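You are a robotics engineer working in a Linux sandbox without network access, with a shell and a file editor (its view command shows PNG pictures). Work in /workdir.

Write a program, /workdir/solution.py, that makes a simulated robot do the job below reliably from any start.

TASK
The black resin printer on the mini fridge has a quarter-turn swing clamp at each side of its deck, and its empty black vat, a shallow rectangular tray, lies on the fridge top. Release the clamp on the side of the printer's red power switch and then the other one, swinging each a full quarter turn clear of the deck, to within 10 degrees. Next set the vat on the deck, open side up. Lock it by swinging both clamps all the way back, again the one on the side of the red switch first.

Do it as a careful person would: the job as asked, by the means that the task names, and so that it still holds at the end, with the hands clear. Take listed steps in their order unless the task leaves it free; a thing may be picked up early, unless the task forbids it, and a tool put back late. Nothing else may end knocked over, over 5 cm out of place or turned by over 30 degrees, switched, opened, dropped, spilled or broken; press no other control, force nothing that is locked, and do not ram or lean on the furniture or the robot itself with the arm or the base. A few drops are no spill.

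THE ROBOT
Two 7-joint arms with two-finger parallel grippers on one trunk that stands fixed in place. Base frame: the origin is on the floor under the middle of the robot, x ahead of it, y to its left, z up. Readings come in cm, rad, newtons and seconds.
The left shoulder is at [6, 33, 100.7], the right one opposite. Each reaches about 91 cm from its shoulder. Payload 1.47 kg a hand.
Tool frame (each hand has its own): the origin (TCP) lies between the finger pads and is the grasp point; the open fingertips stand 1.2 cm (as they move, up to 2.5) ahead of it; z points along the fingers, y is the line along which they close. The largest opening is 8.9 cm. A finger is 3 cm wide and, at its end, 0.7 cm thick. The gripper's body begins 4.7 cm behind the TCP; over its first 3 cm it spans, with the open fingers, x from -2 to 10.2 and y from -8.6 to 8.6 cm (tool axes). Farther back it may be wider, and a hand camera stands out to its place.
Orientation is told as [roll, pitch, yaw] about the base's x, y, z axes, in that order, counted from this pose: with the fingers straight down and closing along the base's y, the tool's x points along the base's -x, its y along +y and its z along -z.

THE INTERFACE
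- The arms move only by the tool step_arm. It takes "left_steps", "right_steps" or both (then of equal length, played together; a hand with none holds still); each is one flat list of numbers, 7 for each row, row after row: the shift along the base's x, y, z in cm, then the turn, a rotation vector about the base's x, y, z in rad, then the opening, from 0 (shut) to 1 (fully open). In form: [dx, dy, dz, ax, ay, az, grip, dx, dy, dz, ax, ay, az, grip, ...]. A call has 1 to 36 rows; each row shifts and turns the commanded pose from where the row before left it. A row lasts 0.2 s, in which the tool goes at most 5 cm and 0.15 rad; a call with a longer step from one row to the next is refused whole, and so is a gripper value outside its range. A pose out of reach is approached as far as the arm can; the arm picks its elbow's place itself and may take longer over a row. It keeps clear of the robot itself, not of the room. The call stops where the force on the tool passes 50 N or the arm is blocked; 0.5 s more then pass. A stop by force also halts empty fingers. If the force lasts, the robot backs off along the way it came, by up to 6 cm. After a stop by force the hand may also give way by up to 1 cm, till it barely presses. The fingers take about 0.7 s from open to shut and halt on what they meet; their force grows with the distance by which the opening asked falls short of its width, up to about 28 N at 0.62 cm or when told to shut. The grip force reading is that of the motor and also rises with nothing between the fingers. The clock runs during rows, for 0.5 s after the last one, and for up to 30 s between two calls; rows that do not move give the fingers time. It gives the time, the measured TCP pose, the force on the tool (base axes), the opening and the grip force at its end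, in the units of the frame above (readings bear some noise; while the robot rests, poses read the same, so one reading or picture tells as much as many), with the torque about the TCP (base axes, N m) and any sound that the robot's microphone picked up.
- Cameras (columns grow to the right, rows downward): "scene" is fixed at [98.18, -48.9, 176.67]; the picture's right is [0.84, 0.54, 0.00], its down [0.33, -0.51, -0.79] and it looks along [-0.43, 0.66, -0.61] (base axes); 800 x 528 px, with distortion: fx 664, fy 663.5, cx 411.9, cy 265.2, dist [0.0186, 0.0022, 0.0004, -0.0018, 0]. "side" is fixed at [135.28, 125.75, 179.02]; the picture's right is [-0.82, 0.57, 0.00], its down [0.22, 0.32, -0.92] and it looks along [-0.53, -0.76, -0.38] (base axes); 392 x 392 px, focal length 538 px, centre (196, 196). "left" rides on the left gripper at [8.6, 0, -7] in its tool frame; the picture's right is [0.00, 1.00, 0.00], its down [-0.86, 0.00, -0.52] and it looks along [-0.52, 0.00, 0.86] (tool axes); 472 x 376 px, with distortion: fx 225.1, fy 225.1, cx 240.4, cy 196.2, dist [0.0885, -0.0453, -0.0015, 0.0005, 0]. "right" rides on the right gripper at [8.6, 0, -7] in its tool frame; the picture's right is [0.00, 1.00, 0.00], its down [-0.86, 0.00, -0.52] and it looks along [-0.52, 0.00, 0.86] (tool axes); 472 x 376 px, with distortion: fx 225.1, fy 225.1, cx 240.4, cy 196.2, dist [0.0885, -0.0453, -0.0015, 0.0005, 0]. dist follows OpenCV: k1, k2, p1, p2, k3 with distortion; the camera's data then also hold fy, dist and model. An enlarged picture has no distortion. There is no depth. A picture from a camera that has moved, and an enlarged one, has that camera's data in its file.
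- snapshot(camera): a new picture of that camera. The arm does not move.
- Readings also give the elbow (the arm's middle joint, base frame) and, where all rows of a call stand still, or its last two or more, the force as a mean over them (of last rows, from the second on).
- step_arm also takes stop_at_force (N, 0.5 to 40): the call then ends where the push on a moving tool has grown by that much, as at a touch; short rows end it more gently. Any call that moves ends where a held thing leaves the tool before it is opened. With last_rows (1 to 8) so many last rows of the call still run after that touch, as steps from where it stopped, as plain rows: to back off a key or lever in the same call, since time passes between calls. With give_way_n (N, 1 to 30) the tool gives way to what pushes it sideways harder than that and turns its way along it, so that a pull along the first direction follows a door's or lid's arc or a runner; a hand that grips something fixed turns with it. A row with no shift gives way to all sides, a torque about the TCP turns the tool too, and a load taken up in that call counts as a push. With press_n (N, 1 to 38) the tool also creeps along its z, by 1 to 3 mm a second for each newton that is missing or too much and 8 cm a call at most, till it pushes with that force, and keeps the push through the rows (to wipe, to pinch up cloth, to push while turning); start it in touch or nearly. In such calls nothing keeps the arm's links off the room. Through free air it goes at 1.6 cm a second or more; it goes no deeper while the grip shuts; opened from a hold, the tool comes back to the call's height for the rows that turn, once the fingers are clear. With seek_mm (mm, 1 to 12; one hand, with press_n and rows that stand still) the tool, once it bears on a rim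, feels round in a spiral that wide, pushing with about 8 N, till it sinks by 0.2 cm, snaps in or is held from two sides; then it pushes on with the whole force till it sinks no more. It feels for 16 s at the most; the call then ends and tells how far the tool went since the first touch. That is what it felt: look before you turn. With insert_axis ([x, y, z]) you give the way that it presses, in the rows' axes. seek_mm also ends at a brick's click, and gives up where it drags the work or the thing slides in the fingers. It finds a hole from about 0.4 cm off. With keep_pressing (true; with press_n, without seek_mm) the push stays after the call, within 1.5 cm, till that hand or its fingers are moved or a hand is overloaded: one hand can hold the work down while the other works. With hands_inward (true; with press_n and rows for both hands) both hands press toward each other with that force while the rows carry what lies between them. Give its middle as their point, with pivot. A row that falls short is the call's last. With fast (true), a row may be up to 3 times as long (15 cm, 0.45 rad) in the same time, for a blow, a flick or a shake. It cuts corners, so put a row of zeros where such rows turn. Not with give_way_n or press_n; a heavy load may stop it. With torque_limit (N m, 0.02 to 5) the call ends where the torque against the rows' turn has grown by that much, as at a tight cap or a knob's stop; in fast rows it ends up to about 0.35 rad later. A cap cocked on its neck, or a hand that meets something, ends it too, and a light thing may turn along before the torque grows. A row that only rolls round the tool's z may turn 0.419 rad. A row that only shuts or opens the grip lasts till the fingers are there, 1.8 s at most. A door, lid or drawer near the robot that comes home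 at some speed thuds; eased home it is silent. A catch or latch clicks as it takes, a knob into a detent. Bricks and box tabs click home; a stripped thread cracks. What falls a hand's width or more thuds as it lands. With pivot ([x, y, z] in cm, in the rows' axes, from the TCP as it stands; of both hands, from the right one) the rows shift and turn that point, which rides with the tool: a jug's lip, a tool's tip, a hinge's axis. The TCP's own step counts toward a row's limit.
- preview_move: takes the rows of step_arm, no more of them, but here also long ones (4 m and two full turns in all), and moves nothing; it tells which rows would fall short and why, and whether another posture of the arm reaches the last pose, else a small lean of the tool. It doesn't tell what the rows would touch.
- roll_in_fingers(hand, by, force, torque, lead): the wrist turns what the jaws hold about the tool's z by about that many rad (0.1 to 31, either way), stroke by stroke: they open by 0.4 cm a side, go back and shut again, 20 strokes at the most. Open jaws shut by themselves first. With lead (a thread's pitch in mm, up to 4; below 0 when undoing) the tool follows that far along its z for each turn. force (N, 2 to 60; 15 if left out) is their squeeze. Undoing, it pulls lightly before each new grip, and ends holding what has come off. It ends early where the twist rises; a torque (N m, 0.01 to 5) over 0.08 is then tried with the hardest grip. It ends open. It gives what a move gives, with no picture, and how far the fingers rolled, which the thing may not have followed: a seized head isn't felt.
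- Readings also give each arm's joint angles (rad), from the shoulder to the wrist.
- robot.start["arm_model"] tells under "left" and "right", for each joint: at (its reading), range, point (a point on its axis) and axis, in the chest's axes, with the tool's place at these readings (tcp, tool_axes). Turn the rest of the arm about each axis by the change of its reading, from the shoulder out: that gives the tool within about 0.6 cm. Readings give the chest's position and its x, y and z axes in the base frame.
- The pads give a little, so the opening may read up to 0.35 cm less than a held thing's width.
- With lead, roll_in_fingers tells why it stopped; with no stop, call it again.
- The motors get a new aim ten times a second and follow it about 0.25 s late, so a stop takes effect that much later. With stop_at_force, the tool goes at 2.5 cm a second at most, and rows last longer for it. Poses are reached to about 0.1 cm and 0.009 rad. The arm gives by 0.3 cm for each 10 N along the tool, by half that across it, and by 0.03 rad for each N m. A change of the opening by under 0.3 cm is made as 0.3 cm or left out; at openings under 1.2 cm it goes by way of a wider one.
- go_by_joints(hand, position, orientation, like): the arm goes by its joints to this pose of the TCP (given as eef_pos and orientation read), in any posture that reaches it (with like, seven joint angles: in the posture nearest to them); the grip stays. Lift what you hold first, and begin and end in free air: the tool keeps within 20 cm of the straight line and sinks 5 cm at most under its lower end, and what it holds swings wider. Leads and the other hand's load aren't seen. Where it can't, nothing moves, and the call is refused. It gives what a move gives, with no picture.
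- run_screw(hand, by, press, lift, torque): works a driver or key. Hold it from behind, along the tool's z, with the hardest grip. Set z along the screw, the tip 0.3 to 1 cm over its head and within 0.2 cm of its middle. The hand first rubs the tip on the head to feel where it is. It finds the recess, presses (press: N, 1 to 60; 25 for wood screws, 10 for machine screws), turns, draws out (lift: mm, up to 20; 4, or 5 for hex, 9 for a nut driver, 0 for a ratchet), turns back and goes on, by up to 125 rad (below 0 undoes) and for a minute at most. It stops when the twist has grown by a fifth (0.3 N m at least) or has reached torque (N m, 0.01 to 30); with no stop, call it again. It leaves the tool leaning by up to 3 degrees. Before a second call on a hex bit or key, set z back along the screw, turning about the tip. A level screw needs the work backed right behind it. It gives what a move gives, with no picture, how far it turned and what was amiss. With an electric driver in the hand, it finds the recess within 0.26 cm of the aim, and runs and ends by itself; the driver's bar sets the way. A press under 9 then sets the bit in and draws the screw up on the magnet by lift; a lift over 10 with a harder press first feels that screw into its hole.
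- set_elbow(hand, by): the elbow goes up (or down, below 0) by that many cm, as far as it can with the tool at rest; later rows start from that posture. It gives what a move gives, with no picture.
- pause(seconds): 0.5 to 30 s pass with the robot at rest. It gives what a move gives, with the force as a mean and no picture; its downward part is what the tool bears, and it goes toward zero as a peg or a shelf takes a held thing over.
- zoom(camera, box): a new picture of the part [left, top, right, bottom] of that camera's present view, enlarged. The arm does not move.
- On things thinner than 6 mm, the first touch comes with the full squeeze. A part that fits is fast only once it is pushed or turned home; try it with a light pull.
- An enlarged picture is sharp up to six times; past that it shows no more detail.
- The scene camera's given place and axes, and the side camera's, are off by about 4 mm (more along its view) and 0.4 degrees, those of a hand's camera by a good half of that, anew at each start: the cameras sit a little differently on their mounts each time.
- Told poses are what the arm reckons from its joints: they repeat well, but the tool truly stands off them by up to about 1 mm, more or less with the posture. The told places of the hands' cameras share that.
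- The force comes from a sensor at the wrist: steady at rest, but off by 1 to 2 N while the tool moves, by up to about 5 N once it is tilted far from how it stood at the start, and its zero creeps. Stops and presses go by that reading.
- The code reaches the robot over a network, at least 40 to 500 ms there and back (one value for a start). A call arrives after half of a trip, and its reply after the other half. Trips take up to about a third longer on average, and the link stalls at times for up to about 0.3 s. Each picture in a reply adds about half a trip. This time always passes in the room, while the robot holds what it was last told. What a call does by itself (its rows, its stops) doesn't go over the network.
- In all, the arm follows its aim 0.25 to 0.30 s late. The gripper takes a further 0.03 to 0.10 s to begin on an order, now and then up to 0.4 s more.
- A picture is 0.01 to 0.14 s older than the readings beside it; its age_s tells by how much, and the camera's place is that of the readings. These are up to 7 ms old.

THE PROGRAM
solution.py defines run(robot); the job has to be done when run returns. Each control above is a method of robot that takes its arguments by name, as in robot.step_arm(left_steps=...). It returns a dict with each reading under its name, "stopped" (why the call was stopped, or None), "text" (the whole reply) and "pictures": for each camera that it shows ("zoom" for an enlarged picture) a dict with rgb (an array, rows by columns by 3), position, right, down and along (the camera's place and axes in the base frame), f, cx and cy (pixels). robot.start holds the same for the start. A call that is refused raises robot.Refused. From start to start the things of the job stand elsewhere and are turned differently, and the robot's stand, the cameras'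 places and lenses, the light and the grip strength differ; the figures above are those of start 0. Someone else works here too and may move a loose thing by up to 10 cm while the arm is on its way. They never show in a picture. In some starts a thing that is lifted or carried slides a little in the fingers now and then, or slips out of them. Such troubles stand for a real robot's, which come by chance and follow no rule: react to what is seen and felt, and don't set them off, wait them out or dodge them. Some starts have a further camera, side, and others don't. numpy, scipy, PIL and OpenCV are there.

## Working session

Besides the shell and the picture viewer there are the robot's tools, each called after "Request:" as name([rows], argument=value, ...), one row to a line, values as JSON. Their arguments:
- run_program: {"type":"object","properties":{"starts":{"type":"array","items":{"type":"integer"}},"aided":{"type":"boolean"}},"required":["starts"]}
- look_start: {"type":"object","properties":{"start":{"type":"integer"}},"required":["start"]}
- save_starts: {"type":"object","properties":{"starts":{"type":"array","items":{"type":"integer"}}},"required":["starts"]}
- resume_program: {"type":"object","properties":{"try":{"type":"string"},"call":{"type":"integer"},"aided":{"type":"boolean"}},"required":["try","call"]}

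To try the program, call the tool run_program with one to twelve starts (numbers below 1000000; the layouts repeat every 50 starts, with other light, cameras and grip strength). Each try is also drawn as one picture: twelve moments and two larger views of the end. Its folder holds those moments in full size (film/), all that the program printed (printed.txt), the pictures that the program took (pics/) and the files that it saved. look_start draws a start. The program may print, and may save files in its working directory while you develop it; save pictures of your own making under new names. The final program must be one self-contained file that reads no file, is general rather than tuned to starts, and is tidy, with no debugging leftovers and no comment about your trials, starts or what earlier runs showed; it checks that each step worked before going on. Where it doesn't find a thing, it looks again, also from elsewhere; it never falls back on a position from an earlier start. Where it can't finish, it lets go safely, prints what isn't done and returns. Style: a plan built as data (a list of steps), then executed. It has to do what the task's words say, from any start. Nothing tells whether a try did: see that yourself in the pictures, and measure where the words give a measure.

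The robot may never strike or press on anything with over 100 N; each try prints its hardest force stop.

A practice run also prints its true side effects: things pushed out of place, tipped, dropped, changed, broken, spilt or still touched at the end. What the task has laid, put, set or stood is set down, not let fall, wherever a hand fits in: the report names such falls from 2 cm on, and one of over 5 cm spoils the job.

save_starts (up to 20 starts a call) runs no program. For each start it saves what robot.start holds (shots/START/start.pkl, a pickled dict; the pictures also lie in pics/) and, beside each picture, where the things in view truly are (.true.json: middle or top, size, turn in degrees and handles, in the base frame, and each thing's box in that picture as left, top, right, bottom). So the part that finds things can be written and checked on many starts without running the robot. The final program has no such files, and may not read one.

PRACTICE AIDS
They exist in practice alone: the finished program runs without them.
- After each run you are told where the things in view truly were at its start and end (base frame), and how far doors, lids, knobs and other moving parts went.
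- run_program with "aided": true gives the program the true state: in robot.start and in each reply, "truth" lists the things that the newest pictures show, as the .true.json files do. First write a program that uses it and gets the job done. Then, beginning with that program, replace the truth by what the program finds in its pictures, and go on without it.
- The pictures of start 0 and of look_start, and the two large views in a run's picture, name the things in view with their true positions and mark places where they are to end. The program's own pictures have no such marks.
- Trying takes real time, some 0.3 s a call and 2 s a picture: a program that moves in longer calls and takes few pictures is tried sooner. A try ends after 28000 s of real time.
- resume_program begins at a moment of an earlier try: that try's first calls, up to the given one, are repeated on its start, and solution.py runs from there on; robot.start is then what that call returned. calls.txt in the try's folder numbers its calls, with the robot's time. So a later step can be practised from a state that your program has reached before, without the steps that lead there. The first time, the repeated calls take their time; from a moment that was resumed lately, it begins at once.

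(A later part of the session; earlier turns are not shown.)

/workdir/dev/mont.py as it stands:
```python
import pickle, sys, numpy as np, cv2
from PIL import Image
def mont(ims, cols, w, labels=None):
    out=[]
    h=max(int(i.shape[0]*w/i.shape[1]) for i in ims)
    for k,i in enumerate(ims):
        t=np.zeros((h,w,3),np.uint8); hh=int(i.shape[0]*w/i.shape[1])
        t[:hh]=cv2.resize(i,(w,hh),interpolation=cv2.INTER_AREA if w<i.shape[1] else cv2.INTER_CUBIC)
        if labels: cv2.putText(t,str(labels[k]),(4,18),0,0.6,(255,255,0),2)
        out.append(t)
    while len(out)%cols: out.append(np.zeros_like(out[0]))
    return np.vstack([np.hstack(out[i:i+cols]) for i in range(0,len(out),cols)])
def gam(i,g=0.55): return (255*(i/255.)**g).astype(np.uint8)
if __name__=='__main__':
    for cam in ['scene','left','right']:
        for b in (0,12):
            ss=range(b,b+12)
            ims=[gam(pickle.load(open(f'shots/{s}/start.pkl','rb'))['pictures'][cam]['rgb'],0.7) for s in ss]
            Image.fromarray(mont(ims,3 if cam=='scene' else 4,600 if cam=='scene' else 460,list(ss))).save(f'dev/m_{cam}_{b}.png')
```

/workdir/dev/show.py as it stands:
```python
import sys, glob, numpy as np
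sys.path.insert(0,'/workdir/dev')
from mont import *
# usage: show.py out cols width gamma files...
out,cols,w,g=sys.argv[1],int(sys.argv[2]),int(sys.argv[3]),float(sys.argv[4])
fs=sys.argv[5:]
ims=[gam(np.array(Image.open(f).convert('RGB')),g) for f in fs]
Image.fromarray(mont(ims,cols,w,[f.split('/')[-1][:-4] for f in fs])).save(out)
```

View /workdir/dev/a.png

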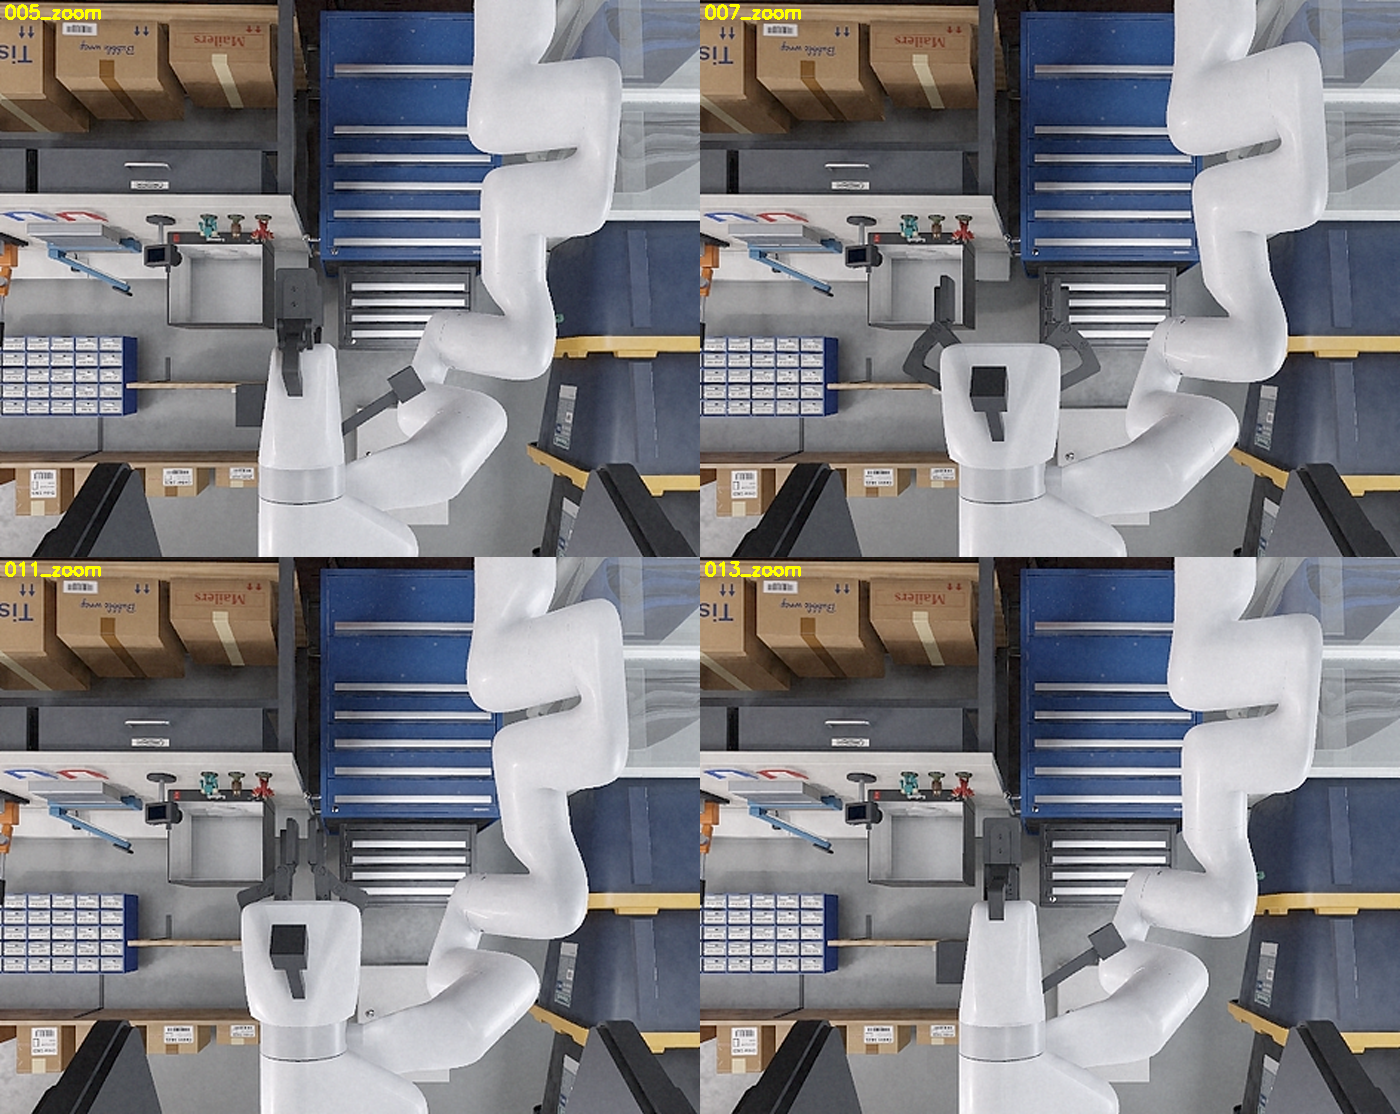

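```bash
cd /workdir; cat > dev/lib.py <<'E'
import pickle, json, glob, numpy as np, cv2, sys
sys.path.insert(0,'/workdir/dev')
from mont import *
def loadpic(f):
    p={k:(np.array(v) if isinstance(v,list) else v) for k,v in json.load(open(f[:-4]+'.json')).items()}
    p['rgb']=np.array(Image.open(f).convert('RGB')); return p
def truth(s):
    T=json.load(open(glob.glob(f'/workdir/shots/{s}/pics/*.true.json')[0]))['things']
    return {t['name']:t for t in T}
def frame(s):
    D=truth(s); c=np.array(D['resin printer deck']['top']); a=np.array(D['left vat clamp']['pivot'])-D['right vat clamp']['pivot']
    v=a/np.linalg.norm(a); u=np.cross(v,[0,0,1]); return c,np.array([u,v,[0,0,1]]).T
def project(p,P):
    d=np.asarray(P,float)-p['position']; z=d@p['along']; x=d@p['right']/z; y=d@p['down']/z
    if 'dist' in p:
        k1,k2,p1,p2,k3=p['dist']; r=x*x+y*y; s=1+k1*r+k2*r*r+k3*r**3
        x,y=x*s+2*p1*x*y+p2*(r+2*x*x), y*s+p1*(r+2*y*y)+2*p2*x*y
    return np.stack([p['cx']+p['f']*x,p['cy']+p.get('fy',p['f'])*y],-1)
def ray(p,px):
    K=np.array([[p['f'],0,p['cx']],[0,p.get('fy',p['f']),p['cy']],[0,0,1]])
    n=cv2.undistortPoints(np.array(px,float).reshape(-1,1,2),K,np.array(p.get('dist',np.zeros(5)),float)).reshape(-1,2)
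    return n[:,:1]*p['right']+n[:,1:]*p['down']+p['along']
def onz(p,px,z):
    r=ray(p,px); return p['position']+r*((z-p['position'][2])/r[:,2:])
def box(lo,hi):
    C=np.array([[x,y,z] for x in (lo[0],hi[0]) for y in (lo[1],hi[1]) for z in (lo[2],hi[2])],float)
    return [(C[i],C[j]) for i in range(8) for j in range(i) if bin(i^j).count('1')==1]
def draw(img,p,segs,c,R,col,k=1):
    for a,b in segs:
        P=c+np.linspace(a,b,8)@R.T
        if ((P-p['position'])@p['along']).min()<1: continue
        q=(project(p,P)+0.5)*k-0.5
        cv2.polylines(img,[np.round(q*16).astype(np.int32)],False,col,1,cv2.LINE_AA,4)
E
python3 - <<'E'
import sys; sys.path.insert(0,'dev')
from lib import *
p=loadpic('runs/003_start7/pics/001_zoom.png'); c,R=frame(7)
L=lambda P: np.round((P-c)@R,2)
print('screen',L(onz(p,[[362,207],[497,262],[452,314],[313,251]],106.6)))
for z in (124,124.5,125): print('plate',z,L(onz(p,[[320,59],[375,22],[531,68],[488,114]],z)))
print('knob',L(onz(p,[[310,163],[522,247]],112.4)))
print('shelf',L(onz(p,[[660,152]],139)))
ims=[]
for s in (5,8,9,20):
    p=loadpic(f'shots/{s}/pics/000_scene.png'); c,R=frame(s)
    im=gam(p['rgb'],0.6)
    draw(im,p,box([-24.5,-60,-40],[5,-25,32.4]),c,R,(0,255,0))
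    draw(im,p,box([-9.2,-11.5,-16.6],[13,11.5,-0.8]),c,R,(255,255,0))
    draw(im,p,box([-4,-6.5,17.7],[4,6.5,18]),c,R,(255,0,0))
    draw(im,p,box([-28,-23,-16.6],[20,25,-16.6]),c,R,(0,255,255))
    ims.append(im)
Image.fromarray(mont(ims,2,800)).save('dev/a.png')
E
```

```text
screen [[ 5.15  6.83  0.  ]
 [ 5.04 -6.32  0.  ]
 [-3.18 -6.26  0.  ]
 [-2.91  6.92  0.  ]]
plate 124 [[-1.19  8.2  17.4 ]
 [ 7.17  8.   17.4 ]
 [ 7.36 -5.83 17.4 ]
 [-1.1  -6.15 17.4 ]]
plate 124.5 [[-1.99  7.71 17.9 ]
 [ 6.27  7.52 17.9 ]
 [ 6.45 -6.15 17.9 ]
 [-1.91 -6.47 17.9 ]]
plate 125 [[-2.8   7.23 18.4 ]
 [ 5.37  7.04 18.4 ]
 [ 5.54 -6.47 18.4 ]
 [-2.72 -6.78 18.4 ]]
knob [[ 0.86  9.9   5.8 ]
 [ 0.67 -9.64  5.8 ]]
shelf [[-23.8  -23.13  32.4 ]]
```

View /workdir/dev/a.png

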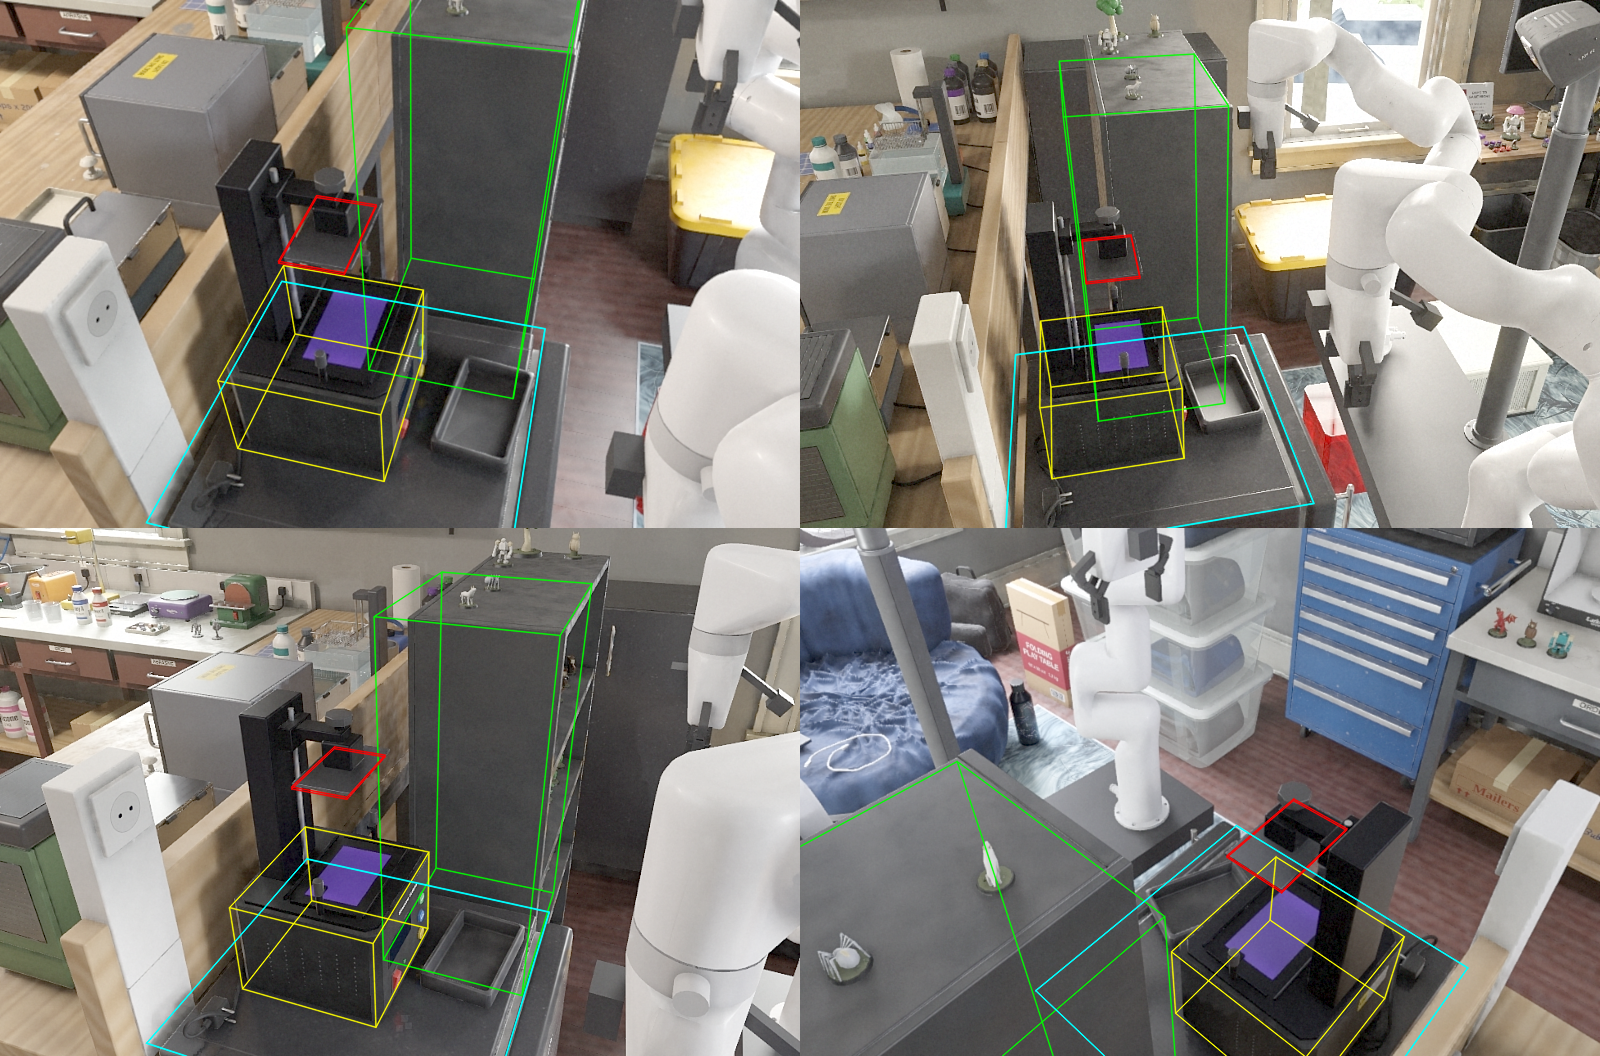

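```bash
cd /workdir; cat > dev/kin.py <<'E'
import sys; sys.path.insert(0,'/workdir/dev')
from lib import *
from scipy.spatial.transform import Rotation as Rot
R0=np.diag([-1.,1,-1])
def rot(ax,deg): return Rot.from_euler(ax,deg,degrees=True).as_matrix()
def rod(a,t):
    K=np.array([[0,-a[2],a[1]],[a[2],0,-a[0]],[-a[1],a[0],0]]); return np.eye(3)+np.sin(t)*K+(1-np.cos(t))*K@K
class Arm:
    def __init__(s,start,h):
        m=start['arm_model'][h]; c=np.array(start['chest position'])
        s.q0=np.array(m['at']); s.rng=np.array(m['range']); s.P=np.array(m['point'])+c; s.A=np.array(m['axis']); s.A/=np.linalg.norm(s.A,axis=1)[:,None]
        s.tcp=np.array(m['tcp'])+c; s.R=Rot.from_matrix(np.array(m['tool_axes']).T).as_matrix()
    def fk(s,q):
        R=np.eye(3); t=np.zeros(3); P=[];A=[]
        for i in range(7):
            P.append(R@s.P[i]+t); A.append(R@s.A[i])
            r=rod(s.A[i],q[i]-s.q0[i]); t=t+R@(s.P[i]-r@s.P[i]); R=R@r
        return R@s.tcp+t,R@s.R,np.array(P),np.array(A)
    def ik(s,p,R,q,it=40,margin=0.05):
        q=np.array(q,float)
        for _ in range(it):
            t,Rt,P,A=s.fk(q); e=np.r_[(p-t)/30,Rot.from_matrix(R@Rt.T).as_rotvec()]
            if np.abs(e).max()<5e-4: return q,True
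            J=np.r_[np.cross(A,t-P).T/30,A.T]
            d=J.T@np.linalg.solve(J@J.T+1e-3*np.eye(6),e); d*=min(1,0.4/np.abs(d).max())
            q=np.clip(q+d,s.rng[:,0]+margin,s.rng[:,1]-margin)
        return q,False
# hand surface points in the tool frame
def handpts(w=2.5):
    P=[]
    for z in np.linspace(-5,-15,6):
        hx=np.interp(-z,[5,15],[1.9,3.75])
        for x in(-hx,0,hx):
            for y in(-5.2,-2.6,0,2.6,5.2): P.append([x*(1 if abs(y)<5 else 0.6),y,z])
    for z in(-8.4,-10.2,-12):
        for y in(-2.2,0,2.2): P.append([-5.7,y,z])
    for x,z in[(7.6,-7.9),(9.7,-6.7),(11,-9),(8.9,-10.3),(6,-11)]:
        for y in(-1.3,0,1.3): P.append([x,y,z])
    for z in(-17,-20,-23,-26):
        for a in np.arange(8)*np.pi/4: P.append([4.1*np.cos(a),4.1*np.sin(a),z])
    for sy in(-1,1):
        for x in(-1.2,1.2): P+= [[x,sy*(w/2+4.5),-5.5],[x,sy*(w/2+2),-2.5]]
    return np.array(P)
HP=handpts()
OBS={'body':([-9.3,-11.5,-17],[13,11.5,0.2]),'plate':([-4.2,-6.8,18.2],[4.2,6.8,19]),'head':([-2.5,-2.5,18],[9,2.5,26]),'col':([7.5,-4.2,0],[13,4.2,27]),
     'shelf':([-25.2,-120,-110],[2,-23.3,32.6]),'fridge':([-33,-23,-110],[20,26,-16.6]),'vat':([-5.7,-8.6,0],[5.7,8.6,3.0]),
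     'lk':([-2,8.9,0],[.7,10.3,5.8]),'rk':([-2,-10.3,0],[.7,-8.9,5.8])}
def dist(P,r,c,R,skip=()):
    L=(P-c)@R; out={}
    for n,(lo,hi) in OBS.items():
        if n in skip: continue
        d=np.maximum(lo-L,L-hi); out[n]=(np.linalg.norm(np.maximum(d,0),axis=1)+np.minimum(d.max(1),0)-r).min()
    return out
def armpts(arm,q):
    t,R,P,A=arm.fk(q)
    f0=P[4]+A[4]*((P[3]-P[4])@A[4])
    S=[(x,6.5) for x in np.linspace(P[1],P[3],5)]+[(P[3]+k*A[3],5.5) for k in(-6,6)]+[(x,5.5) for x in np.linspace(f0,P[4],8)]+[(P[5]+k*A[5],4.5) for k in(-5,5)]
    return np.array([a for a,b in S]),np.array([b for a,b in S])
def top(L,az): return rot('z',az)@rot('y',-L)@rot('z',180)@R0      # camera on top, fingers point along az
def under(L,az): return rot('z',az)@rot('y',-L)@R0
E
cat > dev/plan1.py <<'E'
from kin import *
c=np.zeros(3);R=np.eye(3)
for name,f,L,zt,back in[('top',top,80,5.65,0.8),('top',top,84,5.6,0.8),('top',top,87,5.5,0.8),('under',under,57,6.4,1.0),('under',under,62,6.2,1.0)]:
    print(name,L)
    for A in range(-50,91,10):   # outward-positive azimuth at the left clamp
        Rt=f(L,-A); p=np.array([0,9.6,zt])-back*rot('z',-A)[:,0]
        d=dist(p+HP@Rt.T,0,c,R,('lk',))
        print('  ',A,{k:round(float(v),1) for k,v in d.items() if v<3})
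E
cd dev; python3 plan1.py
```

```text
top 80
   -50 {'body': 1.3, 'plate': 0.2, 'head': 1.5, 'vat': -0.9}
   -40 {'body': 1.3, 'plate': 0.9, 'head': 2.8, 'vat': 0.6}
   -30 {'body': 1.3, 'plate': 1.8, 'vat': 1.6}
   -20 {'body': 1.3, 'plate': 2.0, 'vat': 1.6}
   -10 {'body': 1.3, 'plate': 2.3, 'vat': 1.6}
   0 {'body': 1.5, 'plate': 2.8, 'vat': 1.7}
   10 {'body': 1.4, 'vat': 1.8}
   20 {'body': 1.6, 'vat': 1.9}
   30 {'body': 1.9, 'vat': 1.9}
   40 {'vat': 2.0}
   50 {'vat': 2.5}
   60 {}
   70 {}
   80 {}
   90 {}
top 84
   -50 {'body': 0.6, 'plate': 0.8, 'head': 2.1, 'vat': -0.8}
   -40 {'body': 0.6, 'plate': 1.7, 'vat': 0.4}
   -30 {'body': 0.6, 'plate': 2.4, 'vat': 1.1}
   -20 {'body': 0.6, 'plate': 2.7, 'vat': 1.2}
   -10 {'body': 0.6, 'plate': 3.0, 'vat': 1.2}
   0 {'body': 0.8, 'vat': 1.3}
   10 {'body': 0.7, 'vat': 1.4}
   20 {'body': 0.9, 'vat': 1.6}
   30 {'body': 1.3, 'vat': 1.7}
   40 {'body': 2.8, 'vat': 1.8}
   50 {'vat': 2.3}
   60 {'vat': 2.9}
   70 {}
   80 {}
   90 {}
top 87
   -50 {'body': 0.0, 'plate': 1.4, 'head': 2.6, 'vat': -0.2}
   -40 {'body': 0.0, 'plate': 2.4, 'vat': 0.2}
   -30 {'body': 0.0, 'plate': 2.9, 'vat': 0.6}
   -20 {'body': 0.0, 'vat': 0.9}
   -10 {'body': 0.0, 'vat': 0.9}
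   0 {'body': 0.2, 'vat': 0.9}
   10 {'body': 0.1, 'vat': 1.0}
   20 {'body': 0.4, 'vat': 1.3}
   30 {'body': 0.9, 'vat': 1.4}
   40 {'body': 2.5, 'vat': 1.6}
   50 {'vat': 2.1}
   60 {'vat': 2.7}
   70 {}
   80 {}
   90 {}
under 57
   -50 {'body': 1.7, 'plate': 0.5, 'head': 1.0, 'vat': 1.0}
   -40 {'body': 1.7, 'plate': 0.7, 'head': 2.1, 'vat': 2.6}
   -30 {'body': 1.8, 'plate': 1.5}
   -20 {'body': 2.2, 'plate': 1.8}
   -10 {'body': 2.8, 'plate': 2.3}
   0 {'plate': 2.6}
   10 {'body': 3.0}
   20 {}
   30 {}
   40 {}
   50 {}
   60 {}
   70 {}
   80 {}
   90 {}
under 62
   -50 {'body': 0.5, 'plate': 1.3, 'head': 1.9, 'vat': 0.7}
   -40 {'body': 0.6, 'plate': 1.8, 'head': 2.7, 'vat': 2.3}
   -30 {'body': 0.6, 'plate': 2.4}
   -20 {'body': 1.2, 'plate': 2.9}
   -10 {'body': 1.9}
   0 {'body': 2.2}
   10 {'body': 2.1}
   20 {'body': 2.2}
   30 {}
   40 {}
   50 {}
   60 {}
   70 {}
   80 {}
   90 {}
```

```bash
cd /workdir/dev; cat > plan2.py <<'E'
from kin import *
rng=np.random.default_rng(0)
def sols(arm,p,Rt,n=14):
    out=[]
    for k in range(n):
        q=rng.uniform(arm.rng[:,0]*0.8,arm.rng[:,1]*0.8); q[0]=arm.q0[0]+rng.normal()*0.8; q[1]=rng.uniform(-0.8,1.2); q[2]=rng.normal()*0.6; q[3]=rng.uniform(0.8,2.4)
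        q,ok=arm.ik(p,Rt,q,60)
        if ok: out.append(q)
    return out
for s in (2,28,9,7,24,17,3,14):
    st=pickle.load(open(f'../shots/{s}/start.pkl','rb')); c,R=frame(s)
    for h,side in(('left',1),('left',-1),('right',-1)):
        arm=Arm(st,h)
        for name,f,L,zt in[('top',top,79,5.65)]:
            row=[]
            for A in (range(-30,91,15) if side>0 else range(-45,31,15)):
                Rt=R@f(L,-A*side); p=c+R@(np.array([0,9.6*side,zt])-0.8*rot('z',-A*side)[:,0])
                S=sols(arm,p,Rt)
                if not S: row.append(f'{A}:--'); continue
                cl=[min(dist(*armpts(arm,q),c,R).values()) for q in S]
                hs=dist(p+HP@Rt.T,0,c,R)['shelf']
                row.append(f'{A}:{min(hs,min(cl)):.0f}..{min(hs,max(cl)):.0f}/j4={min(q[3] for q in S):.1f}')
            print(s,h,side,name,' '.join(row))
E
time python3 plan2.py
```

```text
2 left 1 top -30:0..14/j4=1.3 -15:3..15/j4=1.5 0:12..16/j4=1.1 15:7..16/j4=1.3 30:10..16/j4=1.4 45:13..18/j4=0.9 60:2..16/j4=1.4 75:13..18/j4=1.1 90:--
2 left -1 top -45:2..12/j4=1.1 -30:6..12/j4=0.5 -15:9..10/j4=1.1 0:8..8/j4=1.0 15:3..3/j4=0.2 30:--
2 right -1 top -45:4..12/j4=0.9 -30:6..12/j4=1.3 -15:1..10/j4=0.8 0:0..8/j4=1.2 15:-6..3/j4=1.4 30:-11..-3/j4=1.3
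28 left 1 top -30:6..14/j4=1.2 -15:3..15/j4=1.5 0:14..15/j4=1.1 15:12..16/j4=1.4 30:11..16/j4=1.5 45:13..18/j4=1.0 60:5..16/j4=1.4 75:2..18/j4=1.1 90:--
28 left -1 top -45:4..12/j4=1.0 -30:6..12/j4=0.9 -15:10..10/j4=1.1 0:3..8/j4=0.9 15:-- 30:--
28 right -1 top -45:8..12/j4=0.9 -30:10..12/j4=1.3 -15:1..10/j4=0.7 0:0..8/j4=1.2 15:-6..3/j4=1.3 30:-11..-3/j4=1.4
9 left 1 top -30:-1..14/j4=1.2 -15:6..15/j4=1.4 0:7..15/j4=1.0 15:8..16/j4=1.3 30:2..15/j4=1.3 45:7..18/j4=1.2 60:0..16/j4=1.5 75:17..18/j4=1.2 90:4..20/j4=0.7
9 left -1 top -45:2..11/j4=1.0 -30:6..11/j4=1.0 -15:0..10/j4=1.0 0:8..8/j4=0.8 15:-- 30:--
9 right -1 top -45:-2..10/j4=1.2 -30:2..12/j4=1.5 -15:6..10/j4=1.1 0:0..8/j4=1.4 15:-6..3/j4=1.5 30:-11..-3/j4=1.3
7 left 1 top -30:-- -15:9..14/j4=0.5 0:4..15/j4=1.3 15:7..16/j4=1.6 30:12..17/j4=1.2 45:7..19/j4=1.5 60:7..19/j4=1.7 75:12..20/j4=1.7 90:16..20/j4=1.4
7 left -1 top -45:2..2/j4=0.8 -30:-- -15:-- 0:-- 15:-- 30:--
7 right -1 top -45:2..12/j4=1.0 -30:6..12/j4=1.3 -15:7..10/j4=1.3 0:0..8/j4=0.9 15:-0..3/j4=1.4 30:-3..-3/j4=1.1
24 left 1 top -30:14..14/j4=1.0 -15:14..15/j4=1.5 0:10..15/j4=1.8 15:4..16/j4=1.4 30:13..17/j4=1.9 45:13..19/j4=2.0 60:15..20/j4=2.1 75:16..18/j4=2.3 90:16..20/j4=2.1
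24 left -1 top -45:2..10/j4=1.1 -30:1..7/j4=1.4 -15:10..10/j4=1.1 0:-- 15:-- 30:--
24 right -1 top -45:2..12/j4=1.1 -30:1..12/j4=1.4 -15:-0..10/j4=1.5 0:-2..8/j4=1.3 15:-6..3/j4=1.0 30:-3..-3/j4=1.4
17 left 1 top -30:-1..14/j4=1.6 -15:12..15/j4=2.2 0:-4..16/j4=2.1 15:12..16/j4=2.2 30:12..17/j4=2.2 45:13..16/j4=2.1 60:-4..17/j4=1.7 75:16..17/j4=1.4 90:-5..17/j4=0.7
17 left -1 top -45:2..8/j4=1.8 -30:6..12/j4=1.9 -15:7..10/j4=1.7 0:-9..8/j4=1.4 15:-6..3/j4=0.9 30:-3..-3/j4=1.5
17 right -1 top -45:-5..12/j4=1.3 -30:9..12/j4=1.7 -15:-8..10/j4=1.4 0:0..8/j4=1.6 15:-7..2/j4=1.8 30:-11..-3/j4=1.9
3 left 1 top -30:-5..14/j4=1.2 -15:1..15/j4=1.6 0:12..16/j4=2.1 15:9..16/j4=2.1 30:12..17/j4=2.0 45:13..18/j4=1.9 60:-3..17/j4=1.7 75:-2..18/j4=1.2 90:-2..20/j4=1.6
3 left -1 top -45:2..8/j4=1.6 -30:2..12/j4=1.7 -15:7..10/j4=1.4 0:-6..8/j4=1.0 15:3..3/j4=1.5 30:-3..-3/j4=1.2
3 right -1 top -45:2..11/j4=1.5 -30:2..12/j4=1.1 -15:5..10/j4=1.5 0:0..8/j4=1.8 15:-6..3/j4=1.9 30:-11..-3/j4=2.0
14 left 1 top -30:-5..14/j4=1.6 -15:10..15/j4=1.8 0:12..15/j4=2.1 15:12..16/j4=2.2 30:12..17/j4=2.1 45:13..18/j4=1.9 60:15..18/j4=1.6 75:-2..18/j4=1.2 90:1..18/j4=1.7
14 left -1 top -45:2..9/j4=1.8 -30:7..10/j4=1.9 -15:7..10/j4=1.7 0:0..8/j4=1.6 15:-7..3/j4=0.9 30:-3..-3/j4=1.5
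14 right -1 top -45:-2..12/j4=1.1 -30:2..10/j4=1.5 -15:6..10/j4=1.0 0:-4..8/j4=1.4 15:-6..2/j4=1.7 30:-11..-3/j4=1.7
real	0m28.213s
user	0m27.926s
sys	0m0.117s
```

```bash
cd /workdir; cat > dev/base.py <<'E'
import numpy as np, pickle
from scipy.spatial.transform import Rotation as Rot
R0=np.diag([-1.,1,-1])
def rot(ax,deg): return Rot.from_euler(ax,deg,degrees=True).as_matrix()
def top(L,az): return rot('z',az)@rot('y',-L)@rot('z',180)@R0
class Bot:
    def __init__(s,robot):
        s.r=robot; s.o=robot.start; s.g={h:min(1,s.o[h+'_gripper_width']/8.9) for h in('left','right')}; s.log=[]
        T={t['name']:t for t in robot.start['truth']}; s.T=T
        s.c=np.array(T['resin printer deck']['top']); a=np.array(T['left vat clamp']['pivot'])-T['right vat clamp']['pivot']
        v=a/np.linalg.norm(a); s.R=np.array([np.cross(v,[0,0,1]),v,[0,0,1]]).T
    def W(s,p): return s.c+s.R@np.array(p,float)
    def pose(s,h): return np.array(s.o[h+'_eef_pos']), Rot.from_euler('xyz',s.o[h+'_orientation']).as_matrix()@R0
    def note(s,h,tag):
        o=s.o; p,R=s.pose(h)
        for t in o.get('truth',[]): s.T[t['name']]=t
        f=lambda x,n=2: np.round(x,n).tolist()
        print(tag,h[0],'t',o['clock'],'p',f((p-s.c)@s.R),'F',f(np.array(o[h+'_wrist_force'])@s.R,1),'M',f(np.array(o[h+'_ft_torque'])@s.R),'w',o[h+'_gripper_width'],o[h+'_grasp_force'],'q',f(o[h+'_joint angles'],1),o['stopped'] or '', [l for l in o['text'].split('\n') if 'sound' in l.lower() or 'short' in l.lower() or ':' not in l] or '')
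        s.log.append((tag,h,{k:v for k,v in o.items() if k!='pictures'})); pickle.dump(s.log,open('log.pkl','wb'))
    def path(s,h,poses,g=None,step=4,turn=0.14,tag='',hold=0,**k):
        if g is not None: s.g[h]=g
        p0,Ra=s.pose(h); rows=[]
        for p,R in poses:
            d=np.array(p)-p0; w=Rot.from_matrix(R@Ra.T).as_rotvec()
            n=int(max(1,np.ceil(np.linalg.norm(d)/step),np.ceil(np.linalg.norm(w)/turn)))
            rows+=[list(d/n)+list(w/n)+[s.g[h]]]*n; p0,Ra=np.array(p),R
        rows+=[[0]*6+[s.g[h]]]*hold
        for i in range(0,len(rows),36):
            s.o=s.r.step_arm(**{h+'_steps':[float(x) for r in rows[i:i+36] for x in r]},**k)
            if s.o['stopped']: break
        s.note(h,tag)
    def go(s,h,p,R,**k): s.path(h,[(s.W(p),s.R@R)],**k)
    def grip(s,h,g,tag='grip'):
        s.g[h]=g; s.o=s.r.step_arm(**{h+'_steps':[0,0,0,0,0,0,g]*3}); s.note(h,tag)
    def snap(s,cam,box=None):
        o=s.r.snapshot(camera=cam) if box is None else s.r.zoom(camera=cam,box=box)
        for t in o.get('truth',[]): s.T[t['name']]=t
        print('   seen',[(n[:9],t.get('now'),) if 'now' in t else (np.round((np.array(t['centre'])-s.c)@s.R,1).tolist(),t['yaw'],t['tilt']) for t in o.get('truth',[]) for n in [t['name']] if 'vat' in n])
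        return o
    def look(s,h,target,dist,pitch,az,**k):
        R=top(121.2-pitch,az); a=R@[-0.52,0,0.856]
        s.go(h,np.array(target)-dist*a-R@[8.6,0,-7],R,**k)
def knobpose(side,az,L=79,z=5.7,back=0.8):
    return np.array([0,9.6*side,z])-back*rot('z',az)[:,0],top(L,az)
def stroke(b,h,side,a0,a1,**k):
    n=int(np.ceil(abs(a1-a0)/5))
    b.path(h,[(b.W(p),b.R@R) for a in np.linspace(a0,a1,n+1)[1:] for p,R in [knobpose(side,a)]],**k)
E
cat > dev/e1.py <<'E'
def run(robot):
    b=Bot(robot)
    b.path('left',[([33,28,128],R0),([33,28,128],rot('z',90)@R0),([36,26,128],rot('z',170)@R0)],tag='roll')
    b.look('left',[0,0,0],26,51,-10,tag='look1'); b.snap('left'); b.snap('left',[110,80,370,290])
    b.look('left',[0,0,0],24,51,-45,tag='look2'); b.snap('left'); b.snap('left',[110,80,370,290])
    b.go('left',*knobpose(1,-20,back=7,z=7),g=0.4,tag='pre')
    b.go('left',*knobpose(1,10,back=4),tag='pre')
    b.snap('left',[140,160,340,340])
    b.go('left',*knobpose(1,10),step=1,tag='at',hold=2)
    b.snap('left',[140,160,340,340])
    b.grip('left',0)
    stroke(b,'left',1,10,-40,tag='s1',hold=2); b.snap('left',[140,160,340,340])
    b.grip('left',0.4)
    stroke(b,'left',1,-40,0,tag='back',hold=2); b.snap('left',[140,160,340,340])
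    b.grip('left',0)
    stroke(b,'left',1,0,-55,tag='s2',torque_limit=0.3); b.snap('left',[140,160,340,340])
    print(b.o['text'])
    b.grip('left',0.4); b.snap('left',[140,160,340,340])
    b.go('left',*knobpose(1,-40,back=6,z=7),tag='out'); b.snap('left',[140,160,340,340])
    b.look('left',[0,0,0],26,51,-10,g=1,tag='look1'); b.snap('left',[110,80,370,290])
E
cat dev/base.py dev/e1.py > solution.py
```

```text
(no output)
```

Request:
run_program(starts=[2], aided=true)

```text
start 2: the program ran to its end; ended at 36 s after 27 calls; force stops 0; side effects: none; picture: runs/005_start2/film.png
truly, at the start (base frame, cm): left vat clamp middle [78.2, 7.9, 110.8], turned to 0.0 degrees (shut 0.0, open 90.0); right vat clamp middle [78.0, -10.9, 110.8], turned to 0.0 degrees (shut 0.0, open 90.0); resin vat middle [60.3, 2.0, 91.5], turned -103.0 degrees; resin printer deck top [78.1, -1.5, 106.6], turned -91.0 degrees; spider figure middle [57.9, -41.3, 116.2], turned -91.0 degrees; wolf figure middle [57.8, -49.8, 116.7], turned -65.0 degrees; golem figure middle [57.9, -41.3, 94.0], turned -91.0 degrees; wolf figure middle [70.0, -33.4, 140.7], turned -121.0 degrees; spider figure middle [68.8, -45.4, 140.2], turned -81.0 degrees; dragon figure middle [57.8, -49.8, 94.5], turned -91.0 degrees
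truly, at the end (base frame, cm): left vat clamp middle [78.0, 8.1, 110.8], turned to 88.8 degrees (shut 0.0, open 90.0); right vat clamp middle [78.0, -10.9, 110.8], turned to 0.0 degrees (shut 0.0, open 90.0); resin vat middle [60.3, 2.0, 91.5], turned -103.0 degrees; resin printer deck top [78.1, -1.5, 106.6], turned -91.0 degrees; resin printer print key middle [68.7, -6.4, 101.0], slid to -0.0 (shut 0.0, open 0.3); resin printer build plate middle [79.8, -1.5, 127.1], slid to 0.11 (shut 0.0, open 17.6); resin printer plate knob middle [78.3, -1.5, 131.6], turned to 0.0 degrees (shut 0.0, open 120.0); resin printer home key middle [68.7, -6.4, 97.5], slid to -0.0 (shut 0.0, open 0.3); resin printer middle [80.3, -1.5, 111.2], turned -91.0 degrees; resin printer power switch middle [68.8, 4.6, 94.1], turned to -12.0 degrees (shut -12.0, open 12.0); resin printer tank clean key middle [68.7, -6.4, 94.0], slid to -0.0 (shut 0.0, open 0.3); spider figure middle [57.9, -41.3, 116.2], turned -91.0 degrees; wolf figure middle [57.8, -49.8, 116.7], turned -65.0 degrees; resin printer cord middle [92.0, 12.8, 91.8]; resin printer plug middle [90.8, 16.4, 91.5], turned 168.0 degrees; golem figure middle [57.9, -41.3, 94.0], turned -91.0 degrees
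truly, parts that move: left vat clamp turns from 0 (shut) to 90 (open) degrees: 0 at the start, 0 to 88.8 on the way, 88.8 at the end; right vat clamp turns from 0 (shut) to 90 (open) degrees: 0 at the start, 0 to 0 on the way, 0 at the end; resin printer print key slides from 0 (shut) to 3 (open) mm: -0 at the start, -0 to -0 on the way, -0 at the end; resin printer build plate slides from 0 (shut) to 176 (open) mm: 0.9 at the start, 0.9 to 1.1 on the way, 1.1 at the end; resin printer plate knob turns from 0 (shut) to 120 (open) degrees: 0 at the start, 0 to 0 on the way, 0 at the end; resin printer home key slides from 0 (shut) to 3 (open) mm: -0 at the start, -0 to -0 on the way, -0 at the end; resin printer power switch turns from -12 (shut) to 12 (open) degrees: -12 at the start, -12 to -12 on the way, -12 at the end; resin printer tank clean key slides from 0 (shut) to 3 (open) mm: -0 at the start, -0 to -0 on the way, -0 at the end
0.3] w 1.32 27.7 q [1.2, 0.9, -1.4, 1.6, 2.3, 1.0, -1.7]  
   seen [('left vat ', 57.2), ('right vat', 0.0), ([-17.8, 3.3, -15.1], -103.0, 0)]
grip l t 23.3 p [-0.61, 10.01, 5.85] F [-0.0, 2.6, -0.3] M [-0.08, -0.06, -0.32] w 3.56 0.1 q [1.2, 0.9, -1.4, 1.6, 2.3, 1.0, -1.7]  
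back l t 25.9 p [-0.88, 9.74, 5.57] F [0.6, 3.3, -0.5] M [-0.09, -0.08, -0.5] w 3.56 0.0 q [1.2, 0.9, -1.1, 1.4, 1.9, -0.1, -1.0]  
   seen [('left vat ', 57.2), ('right vat', 0.0), ([-17.8, 3.3, -15.1], -103.0, 0)]
grip l t 27.7 p [-0.88, 9.56, 5.56] F [1.4, 0.3, -0.5] M [-0.09, -0.08, -0.47] w 1.32 28.2 q [1.2, 0.9, -1.1, 1.4, 1.9, -0.1, -1.0]  
s2 l t 30.6 p [-0.59, 10.12, 5.6] F [0.2, 0.9, 0.5] M [0.04, 0.09, -0.29] w 1.36 28.1 q [1.1, 0.9, -1.4, 1.6, 2.3, 1.1, -1.7] stopped in row 10 (left hand): the torque grew by the amount asked; the commanded pose is now the measured one 
   seen [('left vat ', 88.8), ('right vat', 0.0), ([-17.8, 3.3, -15.1], -103.0, 0)]
clock: 30.6
left_eef_pos: [77.62, 8.63, 112.2]
left_orientation: [-0.005, 1.375, 2.318]
left_wrist_force: [0.2, 0.9, 0.5]
left_ft_torque: [0.04, 0.09, -0.29]
left_gripper_width: 1.36
left_grasp_force: 28.1
left_joint angles: [1.096, 0.867, -1.353, 1.587, 2.292, 1.14, -1.677]
left_elbow: [21.09, 14.8, 118.79]
right_eef_pos: [32.71, -33.02, 122.92]
right_orientation: [0.002, 0.002, 0.0]
right_wrist_force: [-0.3, -0.6, -0.1]
right_ft_torque: [0.08, -0.03, -0.01]
right_gripper_width: 8.89
right_grasp_force: 0.1
right_joint angles: [-1.162, -0.738, 0.527, 1.723, 0.393, 2.053, 2.574]
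right_elbow: [1.89, -16.89, 125.41]
left joints allow a turn about the tool's z of: [1.92, -4.887]
chest position: [-0.02, 0.01, 100.69]
chest axes: [[1.0, 0.0, 0.0], [0.0, 1.0, 0.0001], [0.0, -0.0001, 1.0]]
stopped in row 10 (left hand): the torque grew by the amount asked; the commanded pose is now the measured one
grip l t 32.4 p [-0.58, 10.15, 5.59] F [0.1, 2.5, 0.4] M [-0.0, 0.02, -0.29] w 3.52 0.1 q [1.1, 0.9, -1.4, 1.6, 2.3, 1.1, -1.7]  
   seen [('left vat ', 88.8), ('right vat', 0.0), ([-17.8, 3.3, -15.1], -103.0, 0)]
out l t 33.7 p [-4.59, 13.44, 7.02] F [-0.2, 2.9, 0.1] M [-0.06, -0.02, -0.33] w 3.52 0.0 q [1.3, 0.8, -1.5, 1.8, 2.3, 1.1, -1.7]  
   seen [('left vat ', 88.8), ('right vat', 0.0), ([-17.8, 3.3, -15.1], -103.0, 0)]
look1 l t 36.2 p [-12.5, 2.25, 9.78] F [0.5, 3.0, -1.0] M [-0.17, -0.12, -0.46] w 8.89 0.0 q [1.8, 1.0, -1.6, 1.8, 1.5, 0.3, -0.6]  
   seen [('left vat ', 88.8), ('right vat', 0.0), ([-17.8, 3.3, -15.1], -103.0, 0)]
```

```bash
cd /workdir; head -16 runs/005_start2/printed.txt; ls runs/005_start2/pics | grep png | tr '\n' ' '; cd runs/005_start2/pics; python3 /workdir/dev/show.py /workdir/dev/a.png 4 472 0.6 $(ls *.png | grep -v ^000)
```

```text
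roll l t 5.5 p [-42.38, 27.05, 21.37] F [0.0, 0.0, -0.2] M [-0.01, -0.0, 0.0] w 8.89 0.0 q [0.5, -0.3, -0.2, 1.4, -0.1, 2.0, 0.1]  
look1 l t 8.4 p [-12.52, 2.08, 9.81] F [0.9, 3.1, -0.6] M [-0.17, -0.04, -0.5] w 8.89 0.1 q [0.3, 0.1, 0.2, 1.8, -1.5, 0.3, 1.6]  
   seen [('left vat ', 0.0), ('right vat', 0.0), ([-17.8, 3.3, -15.1], -103.0, 0)]
   seen [('left vat ', 0.0), ('right vat', 0.0), ([-17.8, 3.3, -15.1], -103.0, 0)]
look2 l t 10.4 p [-8.13, 8.12, 8.29] F [1.1, 2.0, 0.0] M [-0.07, 0.03, -0.32] w 8.89 0.1 q [-0.1, 0.5, 0.3, 1.3, -2.0, -0.6, 1.7]  
   seen [('left vat ', 0.0), ('right vat', 0.0), ([-17.8, 3.3, -15.1], -103.0, 0)]
   seen [('left vat ', 0.0), ('right vat', 0.0), ([-17.8, 3.3, -15.1], -103.0, 0)]
pre l t 12.2 p [-6.54, 12.12, 6.98] F [0.1, 3.1, -0.4] M [-0.09, -0.07, -0.44] w 3.61 0.1 q [0.3, 0.3, -0.0, 2.0, -0.2, -0.5, 0.1]  
pre l t 14.0 p [-3.95, 8.81, 5.79] F [0.7, 3.3, -0.7] M [-0.07, -0.11, -0.48] w 3.61 0.1 q [1.0, 0.8, -0.5, 1.2, 1.9, -0.6, -1.3]  
   seen [('left vat ', 0.0), ('right vat', 0.0), ([-17.8, 3.3, -15.1], -103.0, 0)]
at l t 16.0 p [-0.76, 9.43, 5.65] F [-0.0, 3.2, -0.9] M [-0.08, -0.15, -0.49] w 3.61 0.0 q [0.8, 0.9, -0.4, 0.9, 1.9, -0.7, -1.5]  
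   seen [('left vat ', 0.0), ('right vat', 0.0), ([-17.8, 3.3, -15.1], -103.0, 0)]
grip l t 17.6 p [-0.76, 9.4, 5.66] F [1.6, 1.6, -0.2] M [-0.29, -0.1, -0.41] w 1.36 27.5 q [0.8, 0.9, -0.4, 0.9, 1.9, -0.7, -1.5]  
s1 l t 20.7 p [-0.61, 10.02, 5.85] F [6.7, -1.3, 0.8] M [-0.0, 0.09, -0.3] w 1.32 27.7 q [1.2, 0.9, -1.4, 1.6, 2.3, 1.0, -1.7]  
   seen [('left vat ', 57.2), ('right vat', 0.0), ([-17.8, 3.3, -15.1], -103.0, 0)]
grip l t 23.3 p [-0.61, 10.01, 5.85] F [-0.0, 2.6, -0.3] M [-0.08, -0.06, -0.32] w 3.56 0.1 q [1.2, 0.9, -1.4, 1.6, 2.3, 1.0, -1.7]  
000_left.png 000_right.png 000_scene.png 000_side.png 004_left.png 005_zoom.png 007_left.png 009_zoom.png 012_zoom.png 015_zoom.png 018_zoom.png 022_zoom.png 026_zoom.png 028_zoom.png 030_zoom.png 033_zoom.png 
```

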